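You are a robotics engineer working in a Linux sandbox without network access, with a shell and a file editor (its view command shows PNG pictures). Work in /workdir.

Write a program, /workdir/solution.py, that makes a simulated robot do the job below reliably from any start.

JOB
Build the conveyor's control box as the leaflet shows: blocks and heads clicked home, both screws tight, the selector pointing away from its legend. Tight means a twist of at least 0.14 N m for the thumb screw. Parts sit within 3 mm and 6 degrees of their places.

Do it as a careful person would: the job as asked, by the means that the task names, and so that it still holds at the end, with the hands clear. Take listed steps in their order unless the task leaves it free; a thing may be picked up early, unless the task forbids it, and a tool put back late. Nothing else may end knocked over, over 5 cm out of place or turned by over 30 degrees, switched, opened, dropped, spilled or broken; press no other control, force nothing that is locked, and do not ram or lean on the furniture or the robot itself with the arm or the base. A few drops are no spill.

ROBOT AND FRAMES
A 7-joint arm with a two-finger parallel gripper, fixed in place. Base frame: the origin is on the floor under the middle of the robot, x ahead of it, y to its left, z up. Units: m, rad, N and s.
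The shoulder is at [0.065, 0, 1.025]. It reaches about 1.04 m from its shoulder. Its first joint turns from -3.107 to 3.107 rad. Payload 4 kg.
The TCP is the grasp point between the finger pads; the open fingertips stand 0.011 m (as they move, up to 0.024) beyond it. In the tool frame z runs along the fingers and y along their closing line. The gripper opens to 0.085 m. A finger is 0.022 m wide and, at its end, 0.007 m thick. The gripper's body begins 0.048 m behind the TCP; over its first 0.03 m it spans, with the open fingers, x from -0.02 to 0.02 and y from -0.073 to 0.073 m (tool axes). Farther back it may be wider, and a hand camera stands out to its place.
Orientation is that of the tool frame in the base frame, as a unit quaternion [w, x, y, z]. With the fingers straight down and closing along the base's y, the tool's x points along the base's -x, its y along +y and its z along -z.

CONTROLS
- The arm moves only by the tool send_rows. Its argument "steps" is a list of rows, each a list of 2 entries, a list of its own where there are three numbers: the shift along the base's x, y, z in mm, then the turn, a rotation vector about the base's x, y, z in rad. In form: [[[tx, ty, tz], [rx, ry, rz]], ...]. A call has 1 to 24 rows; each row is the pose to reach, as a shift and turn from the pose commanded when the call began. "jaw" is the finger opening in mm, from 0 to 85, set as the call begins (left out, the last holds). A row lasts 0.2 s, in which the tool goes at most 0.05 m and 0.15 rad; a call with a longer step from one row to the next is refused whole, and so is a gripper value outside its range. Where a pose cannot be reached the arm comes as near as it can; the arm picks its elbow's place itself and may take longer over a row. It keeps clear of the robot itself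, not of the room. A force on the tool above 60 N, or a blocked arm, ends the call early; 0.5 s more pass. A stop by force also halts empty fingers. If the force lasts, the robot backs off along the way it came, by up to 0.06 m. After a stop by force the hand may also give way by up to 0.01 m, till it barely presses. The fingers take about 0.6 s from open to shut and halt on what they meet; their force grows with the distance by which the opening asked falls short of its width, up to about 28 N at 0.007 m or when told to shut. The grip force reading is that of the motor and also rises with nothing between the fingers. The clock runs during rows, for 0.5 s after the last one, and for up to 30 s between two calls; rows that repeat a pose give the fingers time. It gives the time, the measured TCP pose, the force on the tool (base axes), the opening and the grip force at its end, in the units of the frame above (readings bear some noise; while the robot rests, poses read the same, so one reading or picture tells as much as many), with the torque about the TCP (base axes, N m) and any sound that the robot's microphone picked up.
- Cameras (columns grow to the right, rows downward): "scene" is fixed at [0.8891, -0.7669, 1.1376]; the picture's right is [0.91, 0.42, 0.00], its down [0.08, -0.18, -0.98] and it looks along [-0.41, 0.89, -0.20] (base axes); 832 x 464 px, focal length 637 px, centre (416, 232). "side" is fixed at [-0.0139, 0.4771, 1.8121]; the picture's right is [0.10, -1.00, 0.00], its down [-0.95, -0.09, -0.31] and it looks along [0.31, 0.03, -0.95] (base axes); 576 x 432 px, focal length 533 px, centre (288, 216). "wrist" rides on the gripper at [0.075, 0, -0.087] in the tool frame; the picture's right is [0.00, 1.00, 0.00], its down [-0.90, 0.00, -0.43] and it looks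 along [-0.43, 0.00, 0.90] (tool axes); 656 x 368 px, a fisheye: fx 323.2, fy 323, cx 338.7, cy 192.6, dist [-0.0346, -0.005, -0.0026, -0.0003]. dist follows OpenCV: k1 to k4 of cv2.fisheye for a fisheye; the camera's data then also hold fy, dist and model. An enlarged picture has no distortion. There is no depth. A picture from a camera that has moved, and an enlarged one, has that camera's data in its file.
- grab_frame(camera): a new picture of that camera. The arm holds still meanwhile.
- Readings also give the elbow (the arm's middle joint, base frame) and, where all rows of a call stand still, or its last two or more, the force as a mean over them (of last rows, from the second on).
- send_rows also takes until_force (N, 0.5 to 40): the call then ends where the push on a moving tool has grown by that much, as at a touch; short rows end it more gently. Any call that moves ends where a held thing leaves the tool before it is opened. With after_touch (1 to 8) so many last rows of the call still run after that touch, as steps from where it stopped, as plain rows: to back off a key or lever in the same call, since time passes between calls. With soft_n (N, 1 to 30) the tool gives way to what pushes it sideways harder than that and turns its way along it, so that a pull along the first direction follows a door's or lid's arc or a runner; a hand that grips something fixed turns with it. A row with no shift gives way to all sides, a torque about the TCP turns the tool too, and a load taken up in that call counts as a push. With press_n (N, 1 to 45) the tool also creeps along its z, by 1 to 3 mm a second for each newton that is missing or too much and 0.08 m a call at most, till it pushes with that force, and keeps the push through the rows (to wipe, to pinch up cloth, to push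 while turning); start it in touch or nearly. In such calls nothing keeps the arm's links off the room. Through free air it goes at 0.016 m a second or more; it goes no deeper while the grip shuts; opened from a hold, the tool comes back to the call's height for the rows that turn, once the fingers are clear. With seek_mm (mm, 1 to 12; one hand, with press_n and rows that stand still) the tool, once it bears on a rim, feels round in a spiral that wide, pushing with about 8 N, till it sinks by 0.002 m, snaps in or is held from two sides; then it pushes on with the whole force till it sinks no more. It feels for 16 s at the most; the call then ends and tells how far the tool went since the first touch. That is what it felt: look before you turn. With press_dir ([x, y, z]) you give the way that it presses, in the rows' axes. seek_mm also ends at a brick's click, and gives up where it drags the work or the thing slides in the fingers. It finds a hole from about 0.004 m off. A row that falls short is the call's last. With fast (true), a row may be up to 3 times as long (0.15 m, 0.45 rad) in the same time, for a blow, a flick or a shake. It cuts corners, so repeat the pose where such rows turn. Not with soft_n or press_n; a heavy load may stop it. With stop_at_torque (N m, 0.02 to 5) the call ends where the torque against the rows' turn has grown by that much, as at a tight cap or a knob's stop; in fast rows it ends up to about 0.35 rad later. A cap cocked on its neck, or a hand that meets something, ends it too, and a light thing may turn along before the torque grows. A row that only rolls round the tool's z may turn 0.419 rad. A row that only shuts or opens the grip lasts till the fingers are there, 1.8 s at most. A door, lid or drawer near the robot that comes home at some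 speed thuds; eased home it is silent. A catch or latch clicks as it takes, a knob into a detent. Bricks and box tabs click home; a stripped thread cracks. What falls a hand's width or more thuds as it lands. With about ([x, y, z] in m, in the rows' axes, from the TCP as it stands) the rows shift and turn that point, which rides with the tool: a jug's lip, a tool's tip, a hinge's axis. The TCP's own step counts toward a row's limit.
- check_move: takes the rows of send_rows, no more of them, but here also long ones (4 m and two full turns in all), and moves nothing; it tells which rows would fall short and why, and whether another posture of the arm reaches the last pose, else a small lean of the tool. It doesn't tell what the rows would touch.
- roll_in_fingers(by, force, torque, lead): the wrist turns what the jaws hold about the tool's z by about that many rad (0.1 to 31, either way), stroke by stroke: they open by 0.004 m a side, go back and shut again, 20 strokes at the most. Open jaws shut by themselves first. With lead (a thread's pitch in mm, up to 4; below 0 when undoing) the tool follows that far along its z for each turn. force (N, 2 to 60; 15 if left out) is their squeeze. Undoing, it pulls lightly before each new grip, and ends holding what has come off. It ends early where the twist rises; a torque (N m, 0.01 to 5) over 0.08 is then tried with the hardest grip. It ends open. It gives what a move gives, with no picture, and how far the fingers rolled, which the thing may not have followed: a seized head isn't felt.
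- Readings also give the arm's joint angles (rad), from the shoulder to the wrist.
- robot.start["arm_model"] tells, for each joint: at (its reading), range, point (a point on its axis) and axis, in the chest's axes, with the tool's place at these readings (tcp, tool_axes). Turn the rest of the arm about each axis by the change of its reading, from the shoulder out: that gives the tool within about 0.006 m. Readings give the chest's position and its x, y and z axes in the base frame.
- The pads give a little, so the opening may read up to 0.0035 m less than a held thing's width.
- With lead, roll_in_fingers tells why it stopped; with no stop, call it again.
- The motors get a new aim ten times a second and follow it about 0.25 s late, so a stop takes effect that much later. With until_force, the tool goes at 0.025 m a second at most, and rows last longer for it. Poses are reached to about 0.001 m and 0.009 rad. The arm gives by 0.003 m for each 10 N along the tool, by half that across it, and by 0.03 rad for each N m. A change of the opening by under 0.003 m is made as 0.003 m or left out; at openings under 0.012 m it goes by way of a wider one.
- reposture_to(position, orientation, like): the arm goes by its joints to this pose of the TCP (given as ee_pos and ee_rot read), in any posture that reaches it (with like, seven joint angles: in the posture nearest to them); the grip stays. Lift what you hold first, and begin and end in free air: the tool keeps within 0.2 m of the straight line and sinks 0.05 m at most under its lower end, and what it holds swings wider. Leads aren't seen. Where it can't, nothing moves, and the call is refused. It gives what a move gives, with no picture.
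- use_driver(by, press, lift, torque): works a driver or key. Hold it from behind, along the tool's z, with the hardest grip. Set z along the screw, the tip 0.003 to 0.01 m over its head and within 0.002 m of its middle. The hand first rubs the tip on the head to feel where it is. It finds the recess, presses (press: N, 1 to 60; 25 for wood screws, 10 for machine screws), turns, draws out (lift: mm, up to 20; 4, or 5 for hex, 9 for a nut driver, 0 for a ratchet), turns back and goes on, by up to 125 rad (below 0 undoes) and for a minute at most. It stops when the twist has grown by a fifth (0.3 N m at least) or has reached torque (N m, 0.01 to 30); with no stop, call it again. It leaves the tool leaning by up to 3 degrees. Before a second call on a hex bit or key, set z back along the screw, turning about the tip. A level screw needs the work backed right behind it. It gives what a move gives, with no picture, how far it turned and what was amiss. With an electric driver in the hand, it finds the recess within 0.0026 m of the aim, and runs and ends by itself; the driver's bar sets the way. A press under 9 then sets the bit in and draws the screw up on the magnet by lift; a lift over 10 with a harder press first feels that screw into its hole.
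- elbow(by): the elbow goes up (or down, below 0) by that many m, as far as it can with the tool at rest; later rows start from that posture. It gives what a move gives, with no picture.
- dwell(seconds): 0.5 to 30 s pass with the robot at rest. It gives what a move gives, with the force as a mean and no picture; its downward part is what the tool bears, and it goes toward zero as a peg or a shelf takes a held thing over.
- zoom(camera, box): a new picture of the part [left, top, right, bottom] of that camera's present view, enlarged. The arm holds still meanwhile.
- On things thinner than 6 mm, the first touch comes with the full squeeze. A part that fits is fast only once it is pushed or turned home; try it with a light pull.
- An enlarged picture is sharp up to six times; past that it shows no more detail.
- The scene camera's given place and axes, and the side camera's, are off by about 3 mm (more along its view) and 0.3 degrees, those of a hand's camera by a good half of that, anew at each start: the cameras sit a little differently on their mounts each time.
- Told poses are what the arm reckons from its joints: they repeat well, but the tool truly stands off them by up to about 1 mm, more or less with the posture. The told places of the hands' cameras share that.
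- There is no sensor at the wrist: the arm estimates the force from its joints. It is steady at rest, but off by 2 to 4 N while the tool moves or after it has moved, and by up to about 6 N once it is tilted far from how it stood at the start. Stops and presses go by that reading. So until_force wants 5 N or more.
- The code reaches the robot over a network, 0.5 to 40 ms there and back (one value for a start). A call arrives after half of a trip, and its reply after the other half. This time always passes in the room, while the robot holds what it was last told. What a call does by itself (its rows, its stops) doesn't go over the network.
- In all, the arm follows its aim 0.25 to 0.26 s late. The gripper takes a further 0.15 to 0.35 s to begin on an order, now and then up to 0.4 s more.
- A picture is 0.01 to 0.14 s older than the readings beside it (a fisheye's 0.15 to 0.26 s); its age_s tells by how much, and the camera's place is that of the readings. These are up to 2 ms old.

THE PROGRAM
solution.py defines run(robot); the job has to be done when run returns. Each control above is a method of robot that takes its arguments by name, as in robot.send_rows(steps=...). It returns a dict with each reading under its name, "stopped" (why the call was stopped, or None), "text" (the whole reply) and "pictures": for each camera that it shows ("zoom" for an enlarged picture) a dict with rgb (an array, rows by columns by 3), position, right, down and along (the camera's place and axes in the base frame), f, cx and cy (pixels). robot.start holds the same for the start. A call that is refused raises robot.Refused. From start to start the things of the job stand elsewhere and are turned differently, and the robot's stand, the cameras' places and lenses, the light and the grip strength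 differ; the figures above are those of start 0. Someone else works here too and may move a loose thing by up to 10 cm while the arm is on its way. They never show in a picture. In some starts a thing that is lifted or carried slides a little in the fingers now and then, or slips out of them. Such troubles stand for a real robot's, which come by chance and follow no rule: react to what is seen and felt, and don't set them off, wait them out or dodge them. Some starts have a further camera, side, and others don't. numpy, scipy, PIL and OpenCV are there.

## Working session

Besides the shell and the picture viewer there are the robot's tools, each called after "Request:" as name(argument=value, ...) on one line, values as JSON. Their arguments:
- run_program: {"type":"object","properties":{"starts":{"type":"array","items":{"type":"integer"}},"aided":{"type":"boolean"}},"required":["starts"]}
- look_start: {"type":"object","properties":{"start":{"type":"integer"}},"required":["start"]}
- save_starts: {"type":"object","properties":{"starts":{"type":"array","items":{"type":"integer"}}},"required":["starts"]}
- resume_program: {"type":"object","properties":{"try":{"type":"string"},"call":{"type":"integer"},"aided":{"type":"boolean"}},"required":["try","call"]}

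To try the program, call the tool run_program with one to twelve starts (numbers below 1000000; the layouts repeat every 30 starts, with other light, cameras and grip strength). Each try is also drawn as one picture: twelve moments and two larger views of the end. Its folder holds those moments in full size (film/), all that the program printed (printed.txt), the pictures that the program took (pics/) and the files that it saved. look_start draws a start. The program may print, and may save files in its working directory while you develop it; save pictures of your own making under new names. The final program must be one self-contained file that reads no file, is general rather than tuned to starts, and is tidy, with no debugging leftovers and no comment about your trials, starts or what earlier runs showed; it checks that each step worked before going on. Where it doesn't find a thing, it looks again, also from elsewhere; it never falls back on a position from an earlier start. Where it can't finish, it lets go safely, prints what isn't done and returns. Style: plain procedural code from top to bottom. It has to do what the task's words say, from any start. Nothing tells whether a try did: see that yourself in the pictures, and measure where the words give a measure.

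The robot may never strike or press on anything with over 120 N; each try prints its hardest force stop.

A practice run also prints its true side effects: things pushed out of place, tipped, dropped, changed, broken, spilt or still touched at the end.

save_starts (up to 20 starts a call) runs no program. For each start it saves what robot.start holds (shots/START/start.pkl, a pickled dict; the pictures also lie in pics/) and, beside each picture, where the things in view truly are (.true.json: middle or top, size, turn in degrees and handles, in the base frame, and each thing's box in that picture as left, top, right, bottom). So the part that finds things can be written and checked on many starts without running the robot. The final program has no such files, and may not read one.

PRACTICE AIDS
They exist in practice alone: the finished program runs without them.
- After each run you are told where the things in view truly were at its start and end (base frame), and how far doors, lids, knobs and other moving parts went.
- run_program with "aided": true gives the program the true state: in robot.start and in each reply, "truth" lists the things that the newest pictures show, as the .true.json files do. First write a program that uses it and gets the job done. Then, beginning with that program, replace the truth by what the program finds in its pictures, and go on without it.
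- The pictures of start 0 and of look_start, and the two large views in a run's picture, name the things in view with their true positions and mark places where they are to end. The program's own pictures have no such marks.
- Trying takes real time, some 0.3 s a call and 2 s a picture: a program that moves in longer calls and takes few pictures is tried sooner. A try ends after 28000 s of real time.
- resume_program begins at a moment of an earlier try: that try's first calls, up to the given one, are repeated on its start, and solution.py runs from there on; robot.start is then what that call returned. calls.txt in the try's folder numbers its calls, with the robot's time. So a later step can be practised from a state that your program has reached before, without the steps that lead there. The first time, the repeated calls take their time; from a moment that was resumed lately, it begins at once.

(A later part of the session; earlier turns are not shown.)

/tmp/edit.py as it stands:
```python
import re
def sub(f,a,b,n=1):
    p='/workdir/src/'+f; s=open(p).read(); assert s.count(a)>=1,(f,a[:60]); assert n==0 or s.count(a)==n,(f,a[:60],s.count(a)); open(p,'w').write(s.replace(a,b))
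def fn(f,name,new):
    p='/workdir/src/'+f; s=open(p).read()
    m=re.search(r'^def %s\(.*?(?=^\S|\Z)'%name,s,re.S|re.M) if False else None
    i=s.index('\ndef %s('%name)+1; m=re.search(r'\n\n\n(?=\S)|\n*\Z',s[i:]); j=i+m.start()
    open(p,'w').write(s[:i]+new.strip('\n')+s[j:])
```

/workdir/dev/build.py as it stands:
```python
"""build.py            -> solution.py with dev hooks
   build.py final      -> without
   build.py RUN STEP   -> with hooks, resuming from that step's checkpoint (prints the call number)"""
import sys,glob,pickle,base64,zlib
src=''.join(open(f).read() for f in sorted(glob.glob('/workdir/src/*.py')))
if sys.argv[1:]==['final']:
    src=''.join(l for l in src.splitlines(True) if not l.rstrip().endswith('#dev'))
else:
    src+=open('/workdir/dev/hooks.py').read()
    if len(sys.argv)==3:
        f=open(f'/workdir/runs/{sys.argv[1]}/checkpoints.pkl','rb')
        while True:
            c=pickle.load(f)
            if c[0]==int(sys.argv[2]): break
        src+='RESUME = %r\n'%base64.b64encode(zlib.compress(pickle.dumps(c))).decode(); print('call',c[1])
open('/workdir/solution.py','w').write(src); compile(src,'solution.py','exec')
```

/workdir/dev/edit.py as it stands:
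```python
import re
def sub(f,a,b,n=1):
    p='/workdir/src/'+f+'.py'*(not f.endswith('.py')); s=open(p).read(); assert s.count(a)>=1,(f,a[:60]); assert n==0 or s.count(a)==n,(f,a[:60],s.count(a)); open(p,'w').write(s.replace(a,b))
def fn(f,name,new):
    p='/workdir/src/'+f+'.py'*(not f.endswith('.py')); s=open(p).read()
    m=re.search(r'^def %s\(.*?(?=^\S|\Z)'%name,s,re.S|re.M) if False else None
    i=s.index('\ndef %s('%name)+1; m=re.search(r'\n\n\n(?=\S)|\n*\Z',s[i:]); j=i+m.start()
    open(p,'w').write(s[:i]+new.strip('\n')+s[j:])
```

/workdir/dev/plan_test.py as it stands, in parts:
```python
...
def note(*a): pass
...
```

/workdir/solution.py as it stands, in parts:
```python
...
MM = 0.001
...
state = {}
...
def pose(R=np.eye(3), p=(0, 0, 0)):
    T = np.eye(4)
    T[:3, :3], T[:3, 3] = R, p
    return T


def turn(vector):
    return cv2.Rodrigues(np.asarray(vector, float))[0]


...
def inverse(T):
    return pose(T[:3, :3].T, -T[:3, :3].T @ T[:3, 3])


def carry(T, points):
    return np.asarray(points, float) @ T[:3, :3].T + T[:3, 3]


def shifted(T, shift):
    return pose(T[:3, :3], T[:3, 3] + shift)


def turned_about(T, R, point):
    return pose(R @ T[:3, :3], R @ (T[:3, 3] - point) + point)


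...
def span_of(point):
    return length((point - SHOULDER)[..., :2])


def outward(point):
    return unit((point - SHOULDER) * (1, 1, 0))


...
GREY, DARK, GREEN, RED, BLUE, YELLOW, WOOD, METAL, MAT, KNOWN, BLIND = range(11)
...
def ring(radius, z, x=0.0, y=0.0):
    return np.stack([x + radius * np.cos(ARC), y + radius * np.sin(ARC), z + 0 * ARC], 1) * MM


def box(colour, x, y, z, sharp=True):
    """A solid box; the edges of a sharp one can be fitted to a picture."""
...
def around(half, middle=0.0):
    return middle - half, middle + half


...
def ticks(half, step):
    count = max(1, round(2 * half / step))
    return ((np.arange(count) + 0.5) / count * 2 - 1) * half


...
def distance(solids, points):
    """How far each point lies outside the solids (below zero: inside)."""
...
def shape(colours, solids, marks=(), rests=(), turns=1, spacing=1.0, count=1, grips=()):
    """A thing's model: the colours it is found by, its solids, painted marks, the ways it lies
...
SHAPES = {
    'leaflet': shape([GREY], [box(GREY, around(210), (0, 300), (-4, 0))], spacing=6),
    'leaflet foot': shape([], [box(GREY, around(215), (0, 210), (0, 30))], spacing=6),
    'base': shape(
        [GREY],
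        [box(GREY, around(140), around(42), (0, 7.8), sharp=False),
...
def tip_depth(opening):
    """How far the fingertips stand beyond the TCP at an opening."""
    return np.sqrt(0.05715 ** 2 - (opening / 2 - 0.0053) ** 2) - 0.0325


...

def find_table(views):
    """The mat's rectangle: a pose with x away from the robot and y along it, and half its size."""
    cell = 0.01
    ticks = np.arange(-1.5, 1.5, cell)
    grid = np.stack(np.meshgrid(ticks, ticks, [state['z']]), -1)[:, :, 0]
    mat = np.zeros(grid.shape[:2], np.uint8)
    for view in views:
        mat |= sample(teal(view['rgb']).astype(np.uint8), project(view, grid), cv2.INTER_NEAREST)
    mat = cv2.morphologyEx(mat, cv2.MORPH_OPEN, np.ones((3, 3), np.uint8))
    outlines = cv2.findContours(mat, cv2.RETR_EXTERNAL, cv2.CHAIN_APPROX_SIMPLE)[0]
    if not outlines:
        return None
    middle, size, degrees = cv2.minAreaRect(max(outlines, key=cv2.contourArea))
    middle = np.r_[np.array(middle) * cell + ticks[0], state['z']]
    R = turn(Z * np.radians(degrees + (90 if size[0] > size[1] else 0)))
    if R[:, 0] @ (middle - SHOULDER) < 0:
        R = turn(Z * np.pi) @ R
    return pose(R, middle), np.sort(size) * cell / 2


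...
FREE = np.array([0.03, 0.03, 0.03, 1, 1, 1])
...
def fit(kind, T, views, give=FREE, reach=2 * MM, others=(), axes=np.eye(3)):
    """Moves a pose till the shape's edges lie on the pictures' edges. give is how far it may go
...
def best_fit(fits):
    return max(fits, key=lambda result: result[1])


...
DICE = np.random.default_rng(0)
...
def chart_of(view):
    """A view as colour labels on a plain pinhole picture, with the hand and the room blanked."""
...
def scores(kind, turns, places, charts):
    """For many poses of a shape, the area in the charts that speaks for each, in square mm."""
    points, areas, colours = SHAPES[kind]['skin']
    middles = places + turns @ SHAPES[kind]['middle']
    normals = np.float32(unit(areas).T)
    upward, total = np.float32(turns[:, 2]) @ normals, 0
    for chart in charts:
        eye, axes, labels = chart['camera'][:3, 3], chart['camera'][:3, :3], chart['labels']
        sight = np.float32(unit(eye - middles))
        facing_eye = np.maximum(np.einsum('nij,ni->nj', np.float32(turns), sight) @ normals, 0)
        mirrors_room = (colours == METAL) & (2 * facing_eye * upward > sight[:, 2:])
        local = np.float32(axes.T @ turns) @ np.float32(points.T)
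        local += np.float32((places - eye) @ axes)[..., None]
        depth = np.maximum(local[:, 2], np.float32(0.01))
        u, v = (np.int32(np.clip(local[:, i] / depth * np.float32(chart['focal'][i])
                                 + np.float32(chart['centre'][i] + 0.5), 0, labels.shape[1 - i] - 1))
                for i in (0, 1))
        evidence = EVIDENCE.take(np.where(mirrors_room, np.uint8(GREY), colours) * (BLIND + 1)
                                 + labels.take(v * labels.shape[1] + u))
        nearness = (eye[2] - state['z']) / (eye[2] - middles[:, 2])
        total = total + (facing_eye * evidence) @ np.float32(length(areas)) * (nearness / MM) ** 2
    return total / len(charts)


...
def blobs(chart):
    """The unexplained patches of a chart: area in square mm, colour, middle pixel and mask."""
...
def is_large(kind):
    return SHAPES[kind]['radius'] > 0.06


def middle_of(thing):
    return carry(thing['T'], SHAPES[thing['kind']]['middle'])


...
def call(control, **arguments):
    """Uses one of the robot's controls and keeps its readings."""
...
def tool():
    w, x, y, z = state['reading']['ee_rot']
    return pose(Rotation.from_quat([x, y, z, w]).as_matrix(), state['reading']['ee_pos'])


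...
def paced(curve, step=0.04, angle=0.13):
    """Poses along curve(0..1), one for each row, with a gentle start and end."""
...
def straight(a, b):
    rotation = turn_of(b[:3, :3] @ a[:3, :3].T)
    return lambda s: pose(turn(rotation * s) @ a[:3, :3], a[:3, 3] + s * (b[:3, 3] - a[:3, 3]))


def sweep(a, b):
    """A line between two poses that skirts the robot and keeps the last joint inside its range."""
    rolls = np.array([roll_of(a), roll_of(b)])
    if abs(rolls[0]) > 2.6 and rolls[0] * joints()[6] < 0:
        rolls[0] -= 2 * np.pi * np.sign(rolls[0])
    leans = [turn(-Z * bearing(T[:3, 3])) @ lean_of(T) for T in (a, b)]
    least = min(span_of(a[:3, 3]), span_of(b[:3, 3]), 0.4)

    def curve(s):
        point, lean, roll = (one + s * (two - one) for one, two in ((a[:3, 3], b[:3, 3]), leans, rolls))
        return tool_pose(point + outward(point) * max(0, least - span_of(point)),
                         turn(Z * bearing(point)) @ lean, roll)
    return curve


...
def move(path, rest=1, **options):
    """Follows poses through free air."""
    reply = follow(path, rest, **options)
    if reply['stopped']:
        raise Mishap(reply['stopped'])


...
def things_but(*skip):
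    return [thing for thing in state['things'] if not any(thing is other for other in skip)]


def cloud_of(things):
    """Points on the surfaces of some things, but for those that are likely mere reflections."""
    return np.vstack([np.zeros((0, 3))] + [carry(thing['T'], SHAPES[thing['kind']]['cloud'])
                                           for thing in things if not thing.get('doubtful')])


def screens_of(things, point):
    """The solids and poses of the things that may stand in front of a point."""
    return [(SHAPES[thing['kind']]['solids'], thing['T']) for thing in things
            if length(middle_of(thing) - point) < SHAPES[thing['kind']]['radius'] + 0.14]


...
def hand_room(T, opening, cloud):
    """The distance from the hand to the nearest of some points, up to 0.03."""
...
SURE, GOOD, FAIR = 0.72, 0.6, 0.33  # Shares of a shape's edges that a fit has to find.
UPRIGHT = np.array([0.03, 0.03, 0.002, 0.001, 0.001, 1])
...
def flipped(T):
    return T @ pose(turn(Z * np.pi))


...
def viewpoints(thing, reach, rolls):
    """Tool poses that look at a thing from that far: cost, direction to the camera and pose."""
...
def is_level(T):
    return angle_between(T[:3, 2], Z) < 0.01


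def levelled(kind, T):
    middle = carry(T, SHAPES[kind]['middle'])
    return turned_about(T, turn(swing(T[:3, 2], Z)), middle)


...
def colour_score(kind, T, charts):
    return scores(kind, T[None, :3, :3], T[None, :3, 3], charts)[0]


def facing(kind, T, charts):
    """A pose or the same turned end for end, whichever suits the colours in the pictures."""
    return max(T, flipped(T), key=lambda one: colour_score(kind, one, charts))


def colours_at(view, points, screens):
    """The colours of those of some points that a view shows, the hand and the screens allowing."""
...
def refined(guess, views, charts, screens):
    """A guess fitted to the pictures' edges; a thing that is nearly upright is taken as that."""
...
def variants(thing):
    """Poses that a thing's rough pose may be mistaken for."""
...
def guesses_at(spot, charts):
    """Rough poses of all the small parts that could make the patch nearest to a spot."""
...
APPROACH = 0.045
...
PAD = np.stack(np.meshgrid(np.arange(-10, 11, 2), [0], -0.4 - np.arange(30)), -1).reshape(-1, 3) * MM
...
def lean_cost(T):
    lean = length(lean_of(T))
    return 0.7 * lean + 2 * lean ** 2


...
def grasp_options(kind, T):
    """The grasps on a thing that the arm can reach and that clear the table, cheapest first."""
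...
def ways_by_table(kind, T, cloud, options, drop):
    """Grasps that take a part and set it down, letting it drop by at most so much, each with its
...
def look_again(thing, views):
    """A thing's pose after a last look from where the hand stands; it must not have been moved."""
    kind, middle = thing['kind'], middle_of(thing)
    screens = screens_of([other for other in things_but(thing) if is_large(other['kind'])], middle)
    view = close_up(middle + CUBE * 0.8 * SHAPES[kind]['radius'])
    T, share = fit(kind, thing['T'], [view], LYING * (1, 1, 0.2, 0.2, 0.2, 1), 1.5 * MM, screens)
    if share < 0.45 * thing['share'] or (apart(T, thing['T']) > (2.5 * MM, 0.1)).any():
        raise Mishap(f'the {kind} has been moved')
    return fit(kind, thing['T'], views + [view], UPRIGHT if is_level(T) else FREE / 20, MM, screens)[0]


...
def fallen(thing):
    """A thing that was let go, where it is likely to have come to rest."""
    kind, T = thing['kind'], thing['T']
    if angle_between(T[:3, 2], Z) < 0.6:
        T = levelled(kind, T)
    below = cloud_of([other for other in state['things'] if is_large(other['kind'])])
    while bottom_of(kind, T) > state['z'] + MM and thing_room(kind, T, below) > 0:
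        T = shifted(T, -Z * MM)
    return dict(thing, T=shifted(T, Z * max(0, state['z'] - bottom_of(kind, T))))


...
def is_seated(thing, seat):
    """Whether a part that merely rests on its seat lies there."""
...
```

```bash
cd /workdir && cat src/50_look.py
```

```text
# ---------------------------------------------------------------- looking

SURE, GOOD, FAIR = 0.72, 0.6, 0.33  # Shares of a shape's edges that a fit has to find.
UPRIGHT = np.array([0.03, 0.03, 0.002, 0.001, 0.001, 1])


def survey_poses(vary):
    """Two rows of poses that look down on the whole table, shifted at random by up to so much."""
    table, half = state['table']
    poses = []
    for depth, count, side in ((0.03, 5, 1), (0.33, 6, -1)):
        for y in np.linspace(-side, side, count) * (half[1] - 0.13):
            eye = carry(table, DICE.uniform(-vary, vary, 3) + (depth - half[0], y, 0.4))
            eyes = [eye + outward(eye) * shift for shift in sorted(np.arange(-0.4, 0.4, 0.01), key=abs)]
            poses += islice(filter(reachable, (aimed(e, e - Z, table[:3, 0]) for e in eyes)), 1)
    return min(poses, poses[::-1], key=lambda order: apart(order[0], tool())[0])


def flipped(T):
    return T @ pose(turn(Z * np.pi))


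def outlined(thing, views):
    """A large thing's pose, fitted to its edges in the survey's pictures."""
    kind, middle = thing['kind'], middle_of(thing)
    give, reach = UPRIGHT * (1, 1, 1 + 4 * (kind == 'leaflet'), 1, 1, 1), 0.06 * SHAPES[kind]['radius']
    guesses = [turned_about(thing['T'], turn(Z * yaw), middle) for yaw in (-0.08, 0, 0.08)]
    return best_fit([fit(kind, T, views, give, size) for T in guesses for size in (reach, reach / 3)])[0]


def survey(*known):
    """Looks over the whole table and lists anew all that lies on it, but for the known things."""
    views, first = [], not state['things']
    poses = survey_poses(0 if first else 0.05)
    if first:
        rise(poses[0][2, 3] - state['z'])
        reposture(poses[0])
    for T in poses:
        travel(T, 0.085)
        views.append(glance())
    if first:
        state['table'] = find_table(views)
    keep('survey', views)  #dev
    kinds = [kind for kind in SHAPES
             if state['left'].get(kind, 1) and all(thing['kind'] != kind for thing in known)]
    things = recognise(views, list(known), kinds)
    for thing in things:
        better = sum(other['kind'] == thing['kind'] and other['score'] > thing['score']
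                     for other in things)
        thing['doubtful'] = thing['score'] < 300 and better >= state['left'].get(thing['kind'], 1)
        if is_large(thing['kind']):
            thing['T'] = outlined(thing, views)
    note('survey', [(t['kind'], desc(t['T']), int(t['score'])) for t in things])  #dev
    base = state['base']
    for thing in things:
        if thing['kind'] == 'base':
            turned = base and thing['T'][:3, 0] @ base['T'][:3, 0] < 0
            base.update(thing, T=flipped(thing['T']) if turned else thing['T'])
    if not base:
        raise Mishap('the base is not to be seen')
    state['things'] = [base] + [thing for thing in things if thing['kind'] != 'base']


def viewpoints(thing, reach, rolls):
    """Tool poses that look at a thing from that far: cost, direction to the camera and pose."""
    model, target = SHAPES[thing['kind']], middle_of(thing)
    cloud, screens = cloud_of(state['things']), screens_of(things_but(thing), target)
    marks = carry(thing['T'], model['points'][::len(model['points']) // 30])
    for tilt in (0.3, 0.55, 0.8):
        for heading in bearing(target) + np.arange(8) * np.pi / 4:
            way = turn(Z * heading) @ turn(Y * tilt) @ Z
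            eye = target + reach * way
            lost = sum(hidden(solids, T, eye, marks, -MM).mean() for solids, T in screens)
            for roll in rolls:
                T = aimed(eye, target, turn(Z * (bearing(target) + roll)) @ -Y)
                if (reachable(T, 0.715) and abs(roll_of(T)) < 2.5
                        and passes(T, 0.085, cloud, state['z'] + 0.03)):
                    yield (tilt + 4 * lost + 0.7 * length(lean_of(T))
                           + 0.15 * abs(roll_of(T) - roll_of(tool()))), way, T


def stereo(thing, reach=None, rolls=(-1.4, 0, 1.4), field=0.036):
    """Two enlarged pictures of a thing, and of a field around it, from different sides."""
    model = SHAPES[thing['kind']]
    reach = reach or (0.27 if is_large(thing['kind']) else 0.2)
    options = [(cost + state['vary'] * DICE.uniform(), way, T) for cost, way, T in viewpoints(thing, reach, rolls)]
    options = sorted(options, key=lambda option: option[0])[:40]
    pairs = [(a[0] + b[0] + 6 * max(0, 0.58 - angle_between(a[1], b[1]))
              + 0.2 * abs(roll_of(a[2]) - roll_of(b[2])), a[2], b[2])
             for i, a in enumerate(options) for b in options[:i]]
    views = []
    for T in sorted(min(pairs, key=lambda pair: pair[0])[1:] if pairs else [],
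                    key=lambda T: length((T - tool())[:3, 3])):
        travel(T, 0.085)
        views.append(close_up(np.vstack([carry(thing['T'], model['corners']),
                                         middle_of(thing) + CUBE * (field, field, 0)])))
    return views


def is_level(T):
    return angle_between(T[:3, 2], Z) < 0.01


def levelled(kind, T):
    middle = carry(T, SHAPES[kind]['middle'])
    return turned_about(T, turn(swing(T[:3, 2], Z)), middle)


def brightness(views, points):
    return np.mean([sample(view['rgb'], project(view, points[None])).mean() for view in views])


def colour_score(kind, T, charts):
    return scores(kind, T[None, :3, :3], T[None, :3, 3], charts)[0]


def facing(kind, T, charts):
    """A pose or the same turned end for end, whichever suits the colours in the pictures."""
    note('facing', kind, [int(colour_score(kind, one, charts)) for one in (T, flipped(T))])  #dev
    return max(T, flipped(T), key=lambda one: colour_score(kind, one, charts))


def colours_at(view, points, screens):
    """The colours of those of some points that a view shows, the hand and the screens allowing."""
    pixels = project(view, points)
    shown = in_picture(view, pixels)
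    for solids, place in [(hand_solids(view['gap']), view['tool'])] + screens:
        shown &= ~hidden(solids, place, view['camera'][:3, 3], points, MM)
    return sample(cv2.blur(view['rgb'], (3, 3)), pixels[None])[0, shown] + 8.0


def gland_score(T, views):
    """How much the pictures show the cover's dark gland where this pose has it."""
    points = carry(T, np.array(list(product(range(113, 130, 2), (-4, 0, 4), [28]))) * MM)
    colours = np.vstack([colours_at(view, points, [(SHAPES['cover']['solids'][1:], T)]) for view in views])
    red, green, _ = (colours / (state['mat colour'] + 8)).T
    return np.where(red > 1.19 * green, np.clip(6.8 - 10 * green, -1, 1), -1).sum()


def legend_score(T, views, screens):
    """How much the pictures show a plate's lettering where this pose has it."""
    points = carry(T, np.array([(x, y, 3.8) for y in (-24, -22.5, -21) for x in range(-15, 16)]) * MM)
    lines = [np.log(colours_at(view, points, screens).mean(1)) for view in views
             if unit(view['camera'][:3, 3] - T[:3, 3]) @ T[:3, 2] > 0.3]
    return sum((np.abs(np.diff(line)) - 0.1).sum() for line in lines)


def overturned(kind, T):
    """A block or a plate with its top and bottom exchanged."""
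    return T @ pose(turn(Y * np.pi), Z * 2 * SHAPES[kind]['solids'][0]['middle'])


def refined(guess, views, charts, screens):
    """A guess fitted to the pictures' edges; a thing that is nearly upright is taken as that."""
    kind = guess['kind']
    T, share = fit(kind, guess['T'], views, FREE * (1, 1, 1, 0.1, 0.1, 1), 3 * MM, screens)
    if kind == 'terminal block':
        note('   ends', [int(colour_score(kind, one, charts)) for one in (T, overturned(kind, T))])  #dev
        if colour_score(kind, overturned(kind, T), charts) > colour_score(kind, T, charts) + 15:
            T, share = fit(kind, overturned(kind, T), views, FREE / 30, MM, screens)
    tilt = angle_between(T[:3, 2], Z)
    if tilt < 0.15:
        starts = [(T, MM)] + [(guess['T'], 3 * MM)] * int(is_level(guess['T']) and tilt > 0.015)
        level, level_share = best_fit([fit(kind, levelled(kind, start), views, UPRIGHT, reach, screens)
                                       for start, reach in starts])
        if level_share > share - 0.03 * (tilt < (0.015 if is_large(kind) else 0.09)):
            T, share = level, level_share
    if kind == 'selector head':
        line = np.outer(np.linspace(5, 13, 9), Y * MM) + Z * 41.7 * MM
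        if brightness(views, carry(flipped(T), line)) > brightness(views, carry(T, line)):
            T, share = fit(kind, flipped(T), views, FREE / 30, MM, screens)
    if kind.endswith('plate'):
        if legend_score(overturned(kind, T), views, screens) > legend_score(T, views, screens) + 3:
            T = overturned(kind, T)
        for solids, place in screens:
            share *= (distance(solids, carry(inverse(place) @ T, SHAPES[kind]['cloud'])) > -1.5 * MM).mean()
    return dict(guess, T=T, share=share, doubtful=False)


def variants(thing):
    """Poses that a thing's rough pose may be mistaken for."""
    kind, T, middle = thing['kind'], thing['T'], middle_of(thing)
    if is_large(kind):
        return ([T @ pose(p=X * shift * MM) for shift in (0, -5, 5, -11, 11)]
                + [T @ pose(turn(Z * yaw)) for yaw in (-0.06, 0.06)])
    if kind in ('green block', 'red block', 'lamp block') and T[2, 2] < 0.7:
        return [T, overturned(kind, T)]
    axis, angles = T[:3, 2], [0]
    if kind.endswith('plate'):
        angles = np.arange(4) * np.pi / 2
    elif kind == 'selector head':
        angles = np.arange(6) * np.pi / 6
    elif kind == 'screw' and abs(T[2, 2]) < 0.3:
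        axis, angles, middle = Z, np.arange(16) * np.pi / 8, carry(T, Z * 0.02)
    return [turned_about(T, turn(axis * angle), middle) for angle in angles]


def likeliest(kind, chart, pixel, charts):
    """The best few rough poses for a patch; a plate may also lean steeply on something."""
    leanings = [side * axis for side in (-1.1, 1.1) for axis in (X, Y) if kind.endswith('plate')]
    guesses = search(kind, chart, pixel, charts, True, leanings)
    return sorted(guesses, key=lambda guess: -guess['score'])[:6 if kind == 'screw' else 4]


def guesses_at(spot, charts):
    """Rough poses of all the small parts that could make the patch nearest to a spot."""
    def remoteness(patch):
        (area, _, pixel, _), chart = patch
        return length(project(chart, spot) - pixel) / chart['focal'][0] - np.sqrt(area) / 200
    patches, guesses = [(blob, chart) for chart in charts for blob in blobs(chart)], []
    if patches:
        (_, colour, pixel, _), chart = min(patches, key=remoteness)
        for kind, model in SHAPES.items():
            if colour in model['colours'] and not is_large(kind) and state['left'][kind]:
                guesses += likeliest(kind, chart, pixel, charts)
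    return guesses


def identify(thing, views):
    """What the pictures show at a thing's place: the thing itself, refined, or a better guess."""
    kind, spot, others = thing['kind'], middle_of(thing), things_but(thing)
    screens = screens_of([other for other in others if is_large(other['kind'])], spot)
    charts = [chart_of(view) for view in views]

    def best_variant(guess):
        return max((refined(dict(guess, T=T), views, charts, screens) for T in variants(guess)),
                   key=lambda result: result['share'])
    results = [best_variant(thing)]
    note('identify', kind, desc(results[0]['T']), round(results[0]['share'], 2))  #dev
    T = results[0]['T']
    if kind == 'cover': note('   gland', gland_score(T, views), gland_score(flipped(T), views))  #dev
    if kind == 'cover' and gland_score(flipped(T), views) > gland_score(T, views) + 8:
        return dict(results[0], T=flipped(T))
    if is_large(kind) or results[0]['share'] > SURE and colour_score(kind, T, charts) > 100:
        return results[0]
    rest = [chart_of(view) for view in views]
    for other in others:
        explain(rest, other['kind'], other['T'])
    results += [best_variant(guess) for guess in guesses_at(spot, rest)]
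    for result in results:
        result['score'] = colour_score(result['kind'], result['T'], charts)
        result['share'] *= result['score'] > 100
    most = max(1, max(result['score'] for result in results))
    results.sort(key=lambda result: -result['share'] ** 2 * (most + result['score']))
    note('   searched', [(r['kind'], desc(r['T']), round(float(r['share']), 2), int(r['score'])) for r in results[:4]])  #dev
    return results[0]


def inspect(thing):
    """Looks closely at a thing and brings its entry up to date; returns the pictures."""
    for _ in range(3):
        views, before = stereo(thing), middle_of(thing)
        keep('inspect', (views, thing, things_but(thing)))  #dev
        result = identify(thing, views) if views else dict(share=0)
        if result['share'] < FAIR:
            break
        thing.update(result)
        if length(middle_of(thing) - before) < 0.02:
            return views
    if thing is not state['base']:
        state['things'] = things_but(thing)
    raise Mishap(f"the {thing['kind']} is not where it was")


def locate_base():
    """Looks at the base where it was, and for it if it is no longer there."""
    try:
        inspect(state['base'])
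    except Mishap:
        survey()
        inspect(state['base'])


def contrast_chart(view):
    """A chart that shows only what is much lighter or darker than the box around it."""
    chart, base = chart_of(view), state['base']
    labels = chart['labels']
    light = cv2.resize(cv2.cvtColor(view['rgb'], cv2.COLOR_RGB2GRAY), labels.shape[::-1],
                       interpolation=cv2.INTER_AREA)
    odd = np.abs(np.log((light + 8.0) / (cv2.medianBlur(light, 99) + 8.0))) > 0.22
    plain = ~odd & (labels < GREEN) & silhouette(chart, SHAPES['base']['solids'], base['T'], MM)
    labels[plain] = MAT
    return chart


def look_on_box(kind, seat):
    """Lists a grey part that has fallen on the box, where its colour does not give it away."""
    base, best = state['base'], dict(share=0.45)
    screens = [(SHAPES['base']['solids'], base['T'])]
    for x in (-0.09, 0, 0.09):
        views = stereo(dict(kind=kind, T=base['T'] @ pose(p=(x, 0, seat[2]))), 0.23, field=0.06)
        keep('box', (views, kind, seat, base, things_but(base)))  #dev
        charts = [contrast_chart(view) for view in views]
        patches = sorted(((blob, chart) for chart in charts for blob in blobs(chart) if blob[1] == GREY),
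                         key=lambda patch: -patch[0][0])
        guesses = [dict(kind=kind, T=base['T'] @ pose(p=seat))]
        for (_, _, pixel, _), chart in patches[:4]:
            guesses += likeliest(kind, chart, pixel, charts)[:2]
        results = [refined(dict(guess, T=T), views, charts, screens) for guess in guesses for T in variants(guess)]
        best = max(results + [best], key=lambda result: result['share'])
        note('on the box', x, 'T' in best and desc(best['T']), round(best['share'], 2))  #dev
    if 'T' in best:
        state['things'].append(dict(best, score=np.inf))


def calibrate():
    """Measures the table's height and the camera's seat on the hand, by looking at the base."""
    base = state['base']
    views = [view for roll, reach in ((-2.1, 0.3), (-0.7, 0.19), (0.7, 0.3), (2.1, 0.19))
             for view in stereo(base, reach, [roll])]
    keep('calibrate', (views, base))  #dev
    fits = [fit('base', T, views, UPRIGHT * (1, 1, 5, 1, 1, 1), 5 * MM) for T in variants(base)[:3]]
    T = facing('base', levelled('base', best_fit(fits)[0]), [chart_of(view) for view in views])
    for shifts, reach in (((-4, 0, 4), 3 * MM), ((0,), MM)):
        T, error = fit_mount(T, views, shifts, reach)
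    share = fit('base', T, views, UPRIGHT, 0.5 * MM)[1]
    note('calibrated', desc(T), round(share, 2), error[:3, 3] * 1000, turn_of(error[:3, :3]) * 1000)  #dev
    if share < 0.5:
        raise Mishap('the base is not where it was')
    for thing in things_but(base):
        thing['T'] = shifted(thing['T'], Z * (T[2, 3] - state['z']))
    base['T'] = T
    state.update(mount_error=error, z=T[2, 3], calibrated=True)
```

```bash
cd /workdir && cp -r src /tmp/src_025 && awk 'length>100 && !/#dev$/ {print FILENAME":"FNR": "length}' src/*.py | wc -l; awk 'length>100 && !/#dev$/ {print FILENAME":"FNR":"$0}' src/*.py | sed 's/^src\///' ; which black autopep8 pyflakes flake8 pylint 2>/dev/null; python3 -c "import pyflakes" 
```

```text
38
10_models.py:193:                                [ring(15, 24)], [(0, 115, 0), (0, -115, 0), (90, 0, 0), (-90, 0, 0)],
10_models.py:199:    'drilled rack': shape([WOOD], [box(WOOD, around(122), around(28), (0, 20))], turns=2, spacing=3),
30_fit.py:78:    """Edge points, their across directions, offsets and weights, and the share of each that fits."""
35_find.py:38:        corners = solid['middle'] + (solid['corners'] - solid['middle']) * (1 + swell / solid['half'])
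35_find.py:95:                                 + np.float32(chart['centre'][i] + 0.5), 0, labels.shape[1 - i] - 1))
35_find.py:105:    """Origins of a shape at these turns, over these places, with its lowest point at these heights."""
35_find.py:155:        mask = cv2.morphologyEx(np.uint8(labels == colour), cv2.MORPH_OPEN, np.ones((3, 3), np.uint8))
40_arm.py:139:        point, lean, roll = (one + s * (two - one) for one, two in ((a[:3, 3], b[:3, 3]), leans, rolls))
50_look.py:16:            eyes = [eye + outward(eye) * shift for shift in sorted(np.arange(-0.4, 0.4, 0.01), key=abs)]
50_look.py:28:    give, reach = UPRIGHT * (1, 1, 1 + 4 * (kind == 'leaflet'), 1, 1, 1), 0.06 * SHAPES[kind]['radius']
50_look.py:30:    return best_fit([fit(kind, T, views, give, size) for T in guesses for size in (reach, reach / 3)])[0]
50_look.py:88:    options = [(cost + state['vary'] * DICE.uniform(), way, T) for cost, way, T in viewpoints(thing, reach, rolls)]
50_look.py:137:    colours = np.vstack([colours_at(view, points, [(SHAPES['cover']['solids'][1:], T)]) for view in views])
50_look.py:144:    points = carry(T, np.array([(x, y, 3.8) for y in (-24, -22.5, -21) for x in range(-15, 16)]) * MM)
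50_look.py:166:        level, level_share = best_fit([fit(kind, levelled(kind, start), views, UPRIGHT, reach, screens)
50_look.py:178:            share *= (distance(solids, carry(inverse(place) @ T, SHAPES[kind]['cloud'])) > -1.5 * MM).mean()
50_look.py:296:        patches = sorted(((blob, chart) for chart in charts for blob in blobs(chart) if blob[1] == GREY),
50_look.py:301:        results = [refined(dict(guess, T=T), views, charts, screens) for guess in guesses for T in variants(guess)]
60_plan.py:9:PAD = np.stack(np.meshgrid(np.arange(-10, 11, 2), [0], -0.4 - np.arange(30)), -1).reshape(-1, 3) * MM
60_plan.py:14:    pads = [carry(inverse(H), PAD + (0, side * (width / 2 - MM), tip_depth(width))) for side in (-1, 1)]
60_plan.py:29:    return kind.endswith('plate') and carry(T, SHAPES[kind]['corners'])[:, 2].max() > state['z'] + 7 * MM
60_plan.py:72:        option['clear'] = all(hand_room(G @ pose(p=-Z * back), option['opening'], cloud) > option['margin']
60_plan.py:151:    pose at release and at rest. A lying part is turned so that its top points away from the robot."""
60_plan.py:159:                choices.append((option['cost'] + extra + lean_cost(G) + 200 * fall, option, R, rest, fall))
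60_plan.py:169:                cost += (G[:3, 2] @ outward(spot)) ** 2 + 4 * (after[:3, 2] @ outward(spot) - 0.2) ** 2
60_plan.py:185:    ways = list(islice(ways_by_table(kind, T, cloud, options, (6 if propped else 2) * MM), 3 * depth))
60_plan.py:198:            aligned = turned_about(T, turn(Z * yaw) @ turn(T[:3, :3] @ across * tilt), middle_of(thing))
60_plan.py:200:            options += [dict(option, cost=option['cost'] + 3 * skew, H=option['H'] @ inverse(aligned) @ T,
60_plan.py:201:                             opening=min(0.085, option['opening'] + 0.025 * skew), slack=0.035 * skew)
60_plan.py:204:    for things in (state['things'], [thing] + [other for other in state['things'] if is_large(other['kind'])]):
70_work.py:28:    return fit(kind, thing['T'], views + [view], UPRIGHT if is_level(T) else FREE / 20, MM, screens)[0]
70_work.py:118:        fits += [fit('base', base['T'] @ pose(p=(x * MM, y * MM, 0)), [view], give, 1.2 * MM, screens)
70_work.py:185:    return shifted(turned_about(T, turn(Z * across / lever), carry(T, X * (x - lever))), T[:3, 0] * along)
70_work.py:189:    """Slides the base toward the robot, end by end, till the hand can stand upright over both posts."""
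70_work.py:207:        move(paced(straight(tool(), goal @ inverse(state['held']['H'])), 0.004, 0.03), until_force=30)
70_work.py:326:    T, share = best_fit(fit(kind, base['T'] @ pose(p=seat + np.array(shift) * MM), [view], give, 1.5 * MM,
70_work.py:346:                if thing['share'] > (GOOD if kind.endswith('plate') else FAIR) and is_seated(thing, seat[:3, 3]):
70_work.py:373:            call('send_rows', steps=[[[0, 0, 0], [0, 0, s * back]] for s in np.linspace(0, 1, 11)], jaw=30)Traceback (most recent call last):
  File "<string>", line 1, in <module>
    import pyflakes
ModuleNotFoundError: No module named 'pyflakes'
```

```bash
cd /workdir && cat > /tmp/e3.py <<'E'
exec(open('/workdir/dev/edit.py').read())
sub('10_models', """                                [ring(15, 24)], [(0, 115, 0), (0, -115, 0), (90, 0, 0), (-90, 0, 0)],
                                turns=1),""", """                                [ring(15, 24)],
                                [(0, 115, 0), (0, -115, 0), (90, 0, 0), (-90, 0, 0)], turns=1),""")
sub('10_models', """    'drilled rack': shape([WOOD], [box(WOOD, around(122), around(28), (0, 20))], turns=2, spacing=3),""",
"""    'drilled rack': shape(
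        [WOOD], [box(WOOD, around(122), around(28), (0, 20))], turns=2, spacing=3),""")
sub('30_fit', '''"""Edge points, their across directions, offsets and weights, and the share of each that fits."""''',
 '''"""Edge points, their across directions, offsets and weights, and how well each one fits."""''')
sub('35_find', """        corners = solid['middle'] + (solid['corners'] - solid['middle']) * (1 + swell / solid['half'])
""", """        corners = solid['corners'] + (solid['corners'] - solid['middle']) * swell / solid['half']
""")
sub('35_find', """        u, v = (np.int32(np.clip(local[:, i] / depth * np.float32(chart['focal'][i])
                                 + np.float32(chart['centre'][i] + 0.5), 0, labels.shape[1 - i] - 1))
                for i in (0, 1))
""", """        focal, centre = np.float32(chart['focal']), np.float32(chart['centre'] + 0.5)
        u, v = (np.int32(np.clip(local[:, i] / depth * focal[i] + centre[i], 0, size - 1))
                for i, size in enumerate(labels.shape[::-1]))
""")
sub('35_find', '''"""Origins of a shape at these turns, over these places, with its lowest point at these heights."""''',
 '''"""Origins of a shape at these turns, over these places, with its bottom at these heights."""''')
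sub('35_find', """        mask = cv2.morphologyEx(np.uint8(labels == colour), cv2.MORPH_OPEN, np.ones((3, 3), np.uint8))
        _, index, boxes, middles = cv2.connectedComponentsWithStats(mask)
""", """        _, index, boxes, middles = cv2.connectedComponentsWithStats(despeckled(labels == colour))
""")
sub('20_camera', """def find_table(views):""", """def despeckled(mask):
    return cv2.morphologyEx(np.uint8(mask), cv2.MORPH_OPEN, np.ones((3, 3), np.uint8))


def find_table(views):""")
sub('20_camera', """    mat = cv2.morphologyEx(mat, cv2.MORPH_OPEN, np.ones((3, 3), np.uint8))
    outlines = cv2.findContours(mat, """, """    outlines = cv2.findContours(despeckled(mat), """)
sub('20_camera', """    ticks = np.arange(-1.5, 1.5, cell)
    grid = np.stack(np.meshgrid(ticks, ticks, [state['z']]), -1)[:, :, 0]""", """    axis = np.arange(-1.5, 1.5, cell)
    grid = np.stack(np.meshgrid(axis, axis, [state['z']]), -1)[:, :, 0]""")
sub('20_camera', "np.array(middle) * cell + ticks[0]", "np.array(middle) * cell + axis[0]")
sub('40_arm', """    least = min(span_of(a[:3, 3]), span_of(b[:3, 3]), 0.4)

    def curve(s):
        point, lean, roll = (one + s * (two - one) for one, two in ((a[:3, 3], b[:3, 3]), leans, rolls))
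""", """    points = np.array([a[:3, 3], b[:3, 3]])
    least = min(span_of(points).min(), 0.4)

    def curve(s):
        point, lean, roll = (one + s * (two - one) for one, two in (points, leans, rolls))
""")
sub('50_look', """    poses = []
    for depth, count, side""", """    poses, shifts = [], sorted(np.arange(-0.4, 0.4, 0.01), key=abs)
    for depth, count, side""")
sub('50_look', "for shift in sorted(np.arange(-0.4, 0.4, 0.01), key=abs)]", "for shift in shifts]")
sub('50_look', """    give, reach = UPRIGHT * (1, 1, 1 + 4 * (kind == 'leaflet'), 1, 1, 1), 0.06 * SHAPES[kind]['radius']
""", """    give = UPRIGHT * (1, 1, 5 if kind == 'leaflet' else 1, 1, 1, 1)
    reaches = np.array([0.06, 0.02]) * SHAPES[kind]['radius']
""")
sub('50_look', "best_fit([fit(kind, T, views, give, size) for T in guesses for size in (reach, reach / 3)])[0]",
 "best_fit(fit(kind, T, views, give, reach) for T, reach in product(guesses, reaches))[0]")
sub('50_look', """    options = [(cost + state['vary'] * DICE.uniform(), way, T) for cost, way, T in viewpoints(thing, reach, rolls)]
""", """    options = [(cost + state['vary'] * DICE.uniform(), way, T)
               for cost, way, T in viewpoints(thing, reach, rolls)]
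""")
sub('50_look', """    colours = np.vstack([colours_at(view, points, [(SHAPES['cover']['solids'][1:], T)]) for view in views])
""", """    screens = [(SHAPES['cover']['solids'][1:], T)]
    colours = np.vstack([colours_at(view, points, screens) for view in views])
""")
sub('50_look', """    points = carry(T, np.array([(x, y, 3.8) for y in (-24, -22.5, -21) for x in range(-15, 16)]) * MM)
""", """    points = carry(T, MM * np.array([(x, y, 3.8) for y in (-24, -22.5, -21)
                                     for x in range(-15, 16)]))
""")
sub('50_look', """        level, level_share = best_fit([fit(kind, levelled(kind, start), views, UPRIGHT, reach, screens)
                                       for start, reach in starts])
""", """        level, level_share = best_fit(
            fit(kind, levelled(kind, start), views, UPRIGHT, reach, screens)
            for start, reach in starts)
""")
sub('50_look', """            share *= (distance(solids, carry(inverse(place) @ T, SHAPES[kind]['cloud'])) > -1.5 * MM).mean()
""", """            cloud = carry(inverse(place) @ T, SHAPES[kind]['cloud'])
            share *= (distance(solids, cloud) > -1.5 * MM).mean()
""")
sub('50_look', """        patches = sorted(((blob, chart) for chart in charts for blob in blobs(chart) if blob[1] == GREY),
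                         key=lambda patch: -patch[0][0])
""", """        patches = [(blob, chart) for chart in charts for blob in blobs(chart) if blob[1] == GREY]
        patches.sort(key=lambda patch: -patch[0][0])
""")
sub('50_look', """        results = [refined(dict(guess, T=T), views, charts, screens) for guess in guesses for T in variants(guess)]
        best = max(results + [best], key=lambda result: result['share'])
""", """        results = [best_variant(guess, views, charts, screens) for guess in guesses]
        best = max(results + [best], key=lambda result: result['share'])
""")
sub('50_look', """def likeliest(kind""", """def best_variant(guess, views, charts, screens):
    return max((refined(dict(guess, T=T), views, charts, screens) for T in variants(guess)),
               key=lambda result: result['share'])


def likeliest(kind""")
sub('50_look', """    charts = [chart_of(view) for view in views]

    def best_variant(guess):
        return max((refined(dict(guess, T=T), views, charts, screens) for T in variants(guess)),
                   key=lambda result: result['share'])
    results = [best_variant(thing)]
""", """    charts = [chart_of(view) for view in views]
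    results = [best_variant(thing, views, charts, screens)]
""")
sub('50_look', "results += [best_variant(guess) for guess in guesses_at(spot, rest)]", "results += [best_variant(guess, views, charts, screens) for guess in guesses_at(spot, rest)]")
sub('50_look', """    screens = screens_of([other for other in others if is_large(other['kind'])], spot)
""", """    screens = screens_of(large_ones(others), spot)
""")
sub('45_move', """def cloud_of(things):""", """def large_ones(things):
    return [thing for thing in things if is_large(thing['kind'])]


def cloud_of(things):""")
sub('70_work', """screens_of([other for other in things_but(thing) if is_large(other['kind'])], middle)""", """screens_of(large_ones(things_but(thing)), middle)""")
sub('70_work', """cloud_of([other for other in state['things'] if is_large(other['kind'])])""", """cloud_of(large_ones(state['things']))""")
sub('60_plan', """[thing] + [other for other in state['things'] if is_large(other['kind'])]):""", """[thing] + large_ones(state['things'])):""")
sub('60_plan', """PAD = np.stack(np.meshgrid(np.arange(-10, 11, 2), [0], -0.4 - np.arange(30)), -1).reshape(-1, 3) * MM""",
 """PAD = np.array(list(product(range(-10, 11, 2), [0], -0.4 - np.arange(30)))) * MM""")
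sub('60_plan', """    pads = [carry(inverse(H), PAD + (0, side * (width / 2 - MM), tip_depth(width))) for side in (-1, 1)]
""", """    pads = [carry(inverse(H), PAD + (0, side * (width / 2 - MM), tip_depth(width)))
            for side in (-1, 1)]
""")
sub('60_plan', """    return kind.endswith('plate') and carry(T, SHAPES[kind]['corners'])[:, 2].max() > state['z'] + 7 * MM
""", """    top = carry(T, SHAPES[kind]['corners'])[:, 2].max()
    return kind.endswith('plate') and top > state['z'] + 7 * MM
""")
sub('60_plan', """        option['clear'] = all(hand_room(G @ pose(p=-Z * back), option['opening'], cloud) > option['margin']
                              for back in np.linspace(0, APPROACH, 4))
""", """        option['clear'] = all(
            hand_room(G @ pose(p=-Z * back), option['opening'], cloud) > option['margin']
            for back in np.linspace(0, APPROACH, 4))
""")
sub('60_plan', '''    pose at release and at rest. A lying part is turned so that its top points away from the robot."""''',
 '''    pose at release and at rest. A lying part is laid with its top away from the robot."""''')
sub('60_plan', """                choices.append((option['cost'] + extra + lean_cost(G) + 200 * fall, option, R, rest, fall))
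""", """                cost = option['cost'] + extra + lean_cost(G) + 200 * fall
                choices.append((cost, option, R, rest, fall))
""")
sub('60_plan', """                cost += (G[:3, 2] @ outward(spot)) ** 2 + 4 * (after[:3, 2] @ outward(spot) - 0.2) ** 2
""", """                cost += (G[:3, 2] @ outward(spot)) ** 2
                cost += 4 * (after[:3, 2] @ outward(spot) - 0.2) ** 2
""")
sub('60_plan', """    ways = list(islice(ways_by_table(kind, T, cloud, options, (6 if propped else 2) * MM), 3 * depth))
""", """    drop = (6 if propped else 2) * MM
    ways = list(islice(ways_by_table(kind, T, cloud, options, drop), 3 * depth))
""")
sub('60_plan', """            aligned = turned_about(T, turn(Z * yaw) @ turn(T[:3, :3] @ across * tilt), middle_of(thing))
            skew = abs(yaw) + abs(tilt)
            options += [dict(option, cost=option['cost'] + 3 * skew, H=option['H'] @ inverse(aligned) @ T,
                             opening=min(0.085, option['opening'] + 0.025 * skew), slack=0.035 * skew)
                        for option in grasp_options(kind, aligned)]
""", """            R, skew = turn(Z * yaw) @ turn(T[:3, :3] @ across * tilt), abs(yaw) + abs(tilt)
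            aligned = turned_about(T, R, middle_of(thing))
            options += [dict(option, cost=option['cost'] + 3 * skew, slack=0.035 * skew,
                             H=option['H'] @ inverse(aligned) @ T,
                             opening=min(0.085, option['opening'] + 0.025 * skew))
                        for option in grasp_options(kind, aligned)]
""")
sub('70_work', """    return fit(kind, thing['T'], views + [view], UPRIGHT if is_level(T) else FREE / 20, MM, screens)[0]
""", """    give = UPRIGHT if is_level(T) else FREE / 20
    return fit(kind, thing['T'], views + [view], give, MM, screens)[0]
""")
sub('70_work', """        fits += [fit('base', base['T'] @ pose(p=(x * MM, y * MM, 0)), [view], give, 1.2 * MM, screens)
                 for x, y in product((-2, 0, 2), (-3, -1.5, 0, 1.5, 3))]
""", """        shifts = np.array(list(product((-2, 0, 2), (-3, -1.5, 0, 1.5, 3), [0]))) * MM
        fits += [fit('base', base['T'] @ pose(p=shift), [view], give, 1.2 * MM, screens)
                 for shift in shifts]
""")
sub('70_work', """    return shifted(turned_about(T, turn(Z * across / lever), carry(T, X * (x - lever))), T[:3, 0] * along)
""", """    turned = turned_about(T, turn(Z * across / lever), carry(T, X * (x - lever)))
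    return shifted(turned, T[:3, 0] * along)
""")
sub('70_work', '''"""Slides the base toward the robot, end by end, till the hand can stand upright over both posts."""''',
 '''"""Slides the base nearer, end by end, till the hand can stand upright over both posts."""''')
sub('70_work', """        move(paced(straight(tool(), goal @ inverse(state['held']['H'])), 0.004, 0.03), until_force=30)
""", """        drag = straight(tool(), goal @ inverse(state['held']['H']))
        move(paced(drag, 0.004, 0.03), until_force=30)
""")
sub('70_work', """    T, share = best_fit(fit(kind, base['T'] @ pose(p=seat + np.array(shift) * MM), [view], give, 1.5 * MM,
                            [(SHAPES['base']['solids'], base['T'])]) for shift in shifts)
""", """    starts = [base['T'] @ pose(p=seat + np.array(shift) * MM) for shift in shifts]
    screens = [(SHAPES['base']['solids'], base['T'])]
    T, share = best_fit(fit(kind, start, [view], give, 1.5 * MM, screens) for start in starts)
""")
sub('70_work', """                if thing['share'] > (GOOD if kind.endswith('plate') else FAIR) and is_seated(thing, seat[:3, 3]):
""", """                least = GOOD if kind.endswith('plate') else FAIR
                if thing['share'] > least and is_seated(thing, seat[:3, 3]):
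""")
sub('70_work', """            call('send_rows', steps=[[[0, 0, 0], [0, 0, s * back]] for s in np.linspace(0, 1, 11)], jaw=30)
""", """            rows = [[[0, 0, 0], [0, 0, s * back]] for s in np.linspace(0, 1, 11)]
            call('send_rows', steps=rows, jaw=30)
""")
# facing: only the base uses it
sub('50_look', '''def facing(kind, T, charts):
    """A pose or the same turned end for end, whichever suits the colours in the pictures."""
    note('facing', kind, [int(colour_score(kind, one, charts)) for one in (T, flipped(T))])  #dev
    return max(T, flipped(T), key=lambda one: colour_score(kind, one, charts))


''', '')
sub('50_look', """    T = facing('base', levelled('base', best_fit(fits)[0]), [chart_of(view) for view in views])
""", """    T, charts = levelled('base', best_fit(fits)[0]), [chart_of(view) for view in views]
    note('facing', [int(colour_score('base', one, charts)) for one in (T, flipped(T))])  #dev
    T = max(T, flipped(T), key=lambda facing: colour_score('base', facing, charts))
""")
E
python3 /tmp/e3.py; awk 'length>100 && !/#dev$/ {print FILENAME":"FNR":"$0}' src/*.py; python3 dev/build.py final; wc solution.py; grep -n "#dev\|note(\|keep(\|RESUME\|trace(" solution.py; cat > /tmp/lint.py <<'E'
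import ast,builtins,sys
src=open('/workdir/solution.py').read(); t=ast.parse(src)
defs={n.name for n in t.body if isinstance(n,ast.FunctionDef)}|{x.id for n in t.body if isinstance(n,ast.Assign) for tg in n.targets for x in ast.walk(tg) if isinstance(x,ast.Name)}
loads=[x.id for x in ast.walk(t) if isinstance(x,ast.Name) and isinstance(x.ctx,ast.Load)]
print('unused',[d for d in defs if d not in loads])
imps={a.asname or a.name for n in t.body if isinstance(n,(ast.Import,ast.ImportFrom)) for a in n.names}
print('unused imports',[i for i in imps if i not in loads])
for f in t.body:
    if isinstance(f,ast.FunctionDef):
        st={x.id for x in ast.walk(f) if isinstance(x,ast.Name) and isinstance(x.ctx,ast.Store)}|{a.arg for x in ast.walk(f) if isinstance(x,ast.arguments) for a in x.args+[q for q in (x.vararg,x.kwarg) if q]}|{x.name for x in ast.walk(f) if isinstance(x,(ast.FunctionDef,ast.ExceptHandler)) and x is not f and x.name}
        ld={x.id for x in ast.walk(f) if isinstance(x,ast.Name) and isinstance(x.ctx,ast.Load)}
        un=[n for n in ld if n not in st and n not in defs and n not in imps and not hasattr(builtins,n) and n!='Mishap']
        nu=[n for n in st if n not in ld and n!='_']
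        sh=[n for n in st if n in defs]
        if un or nu or sh: print(f.name,'undefined',un,'unused',nu,'shadows',sh)
E
python3 /tmp/lint.py
```

```text
 2148 12364 96801 solution.py
unused []
unused imports []
along_line undefined [] unused [] shadows ['run']
head_shape undefined [] unused [] shadows ['grip']
recognise undefined [] unused [] shadows ['near']
posture undefined [] unused [] shadows ['lift']
paced undefined [] unused [] shadows ['run']
hand_room undefined [] unused [] shadows ['near']
thing_room undefined [] unused [] shadows ['near']
grasp_options undefined [] unused [] shadows ['lift']
feel_down undefined [] unused ['reply'] shadows []
find undefined [] unused ['mishap'] shadows []
```

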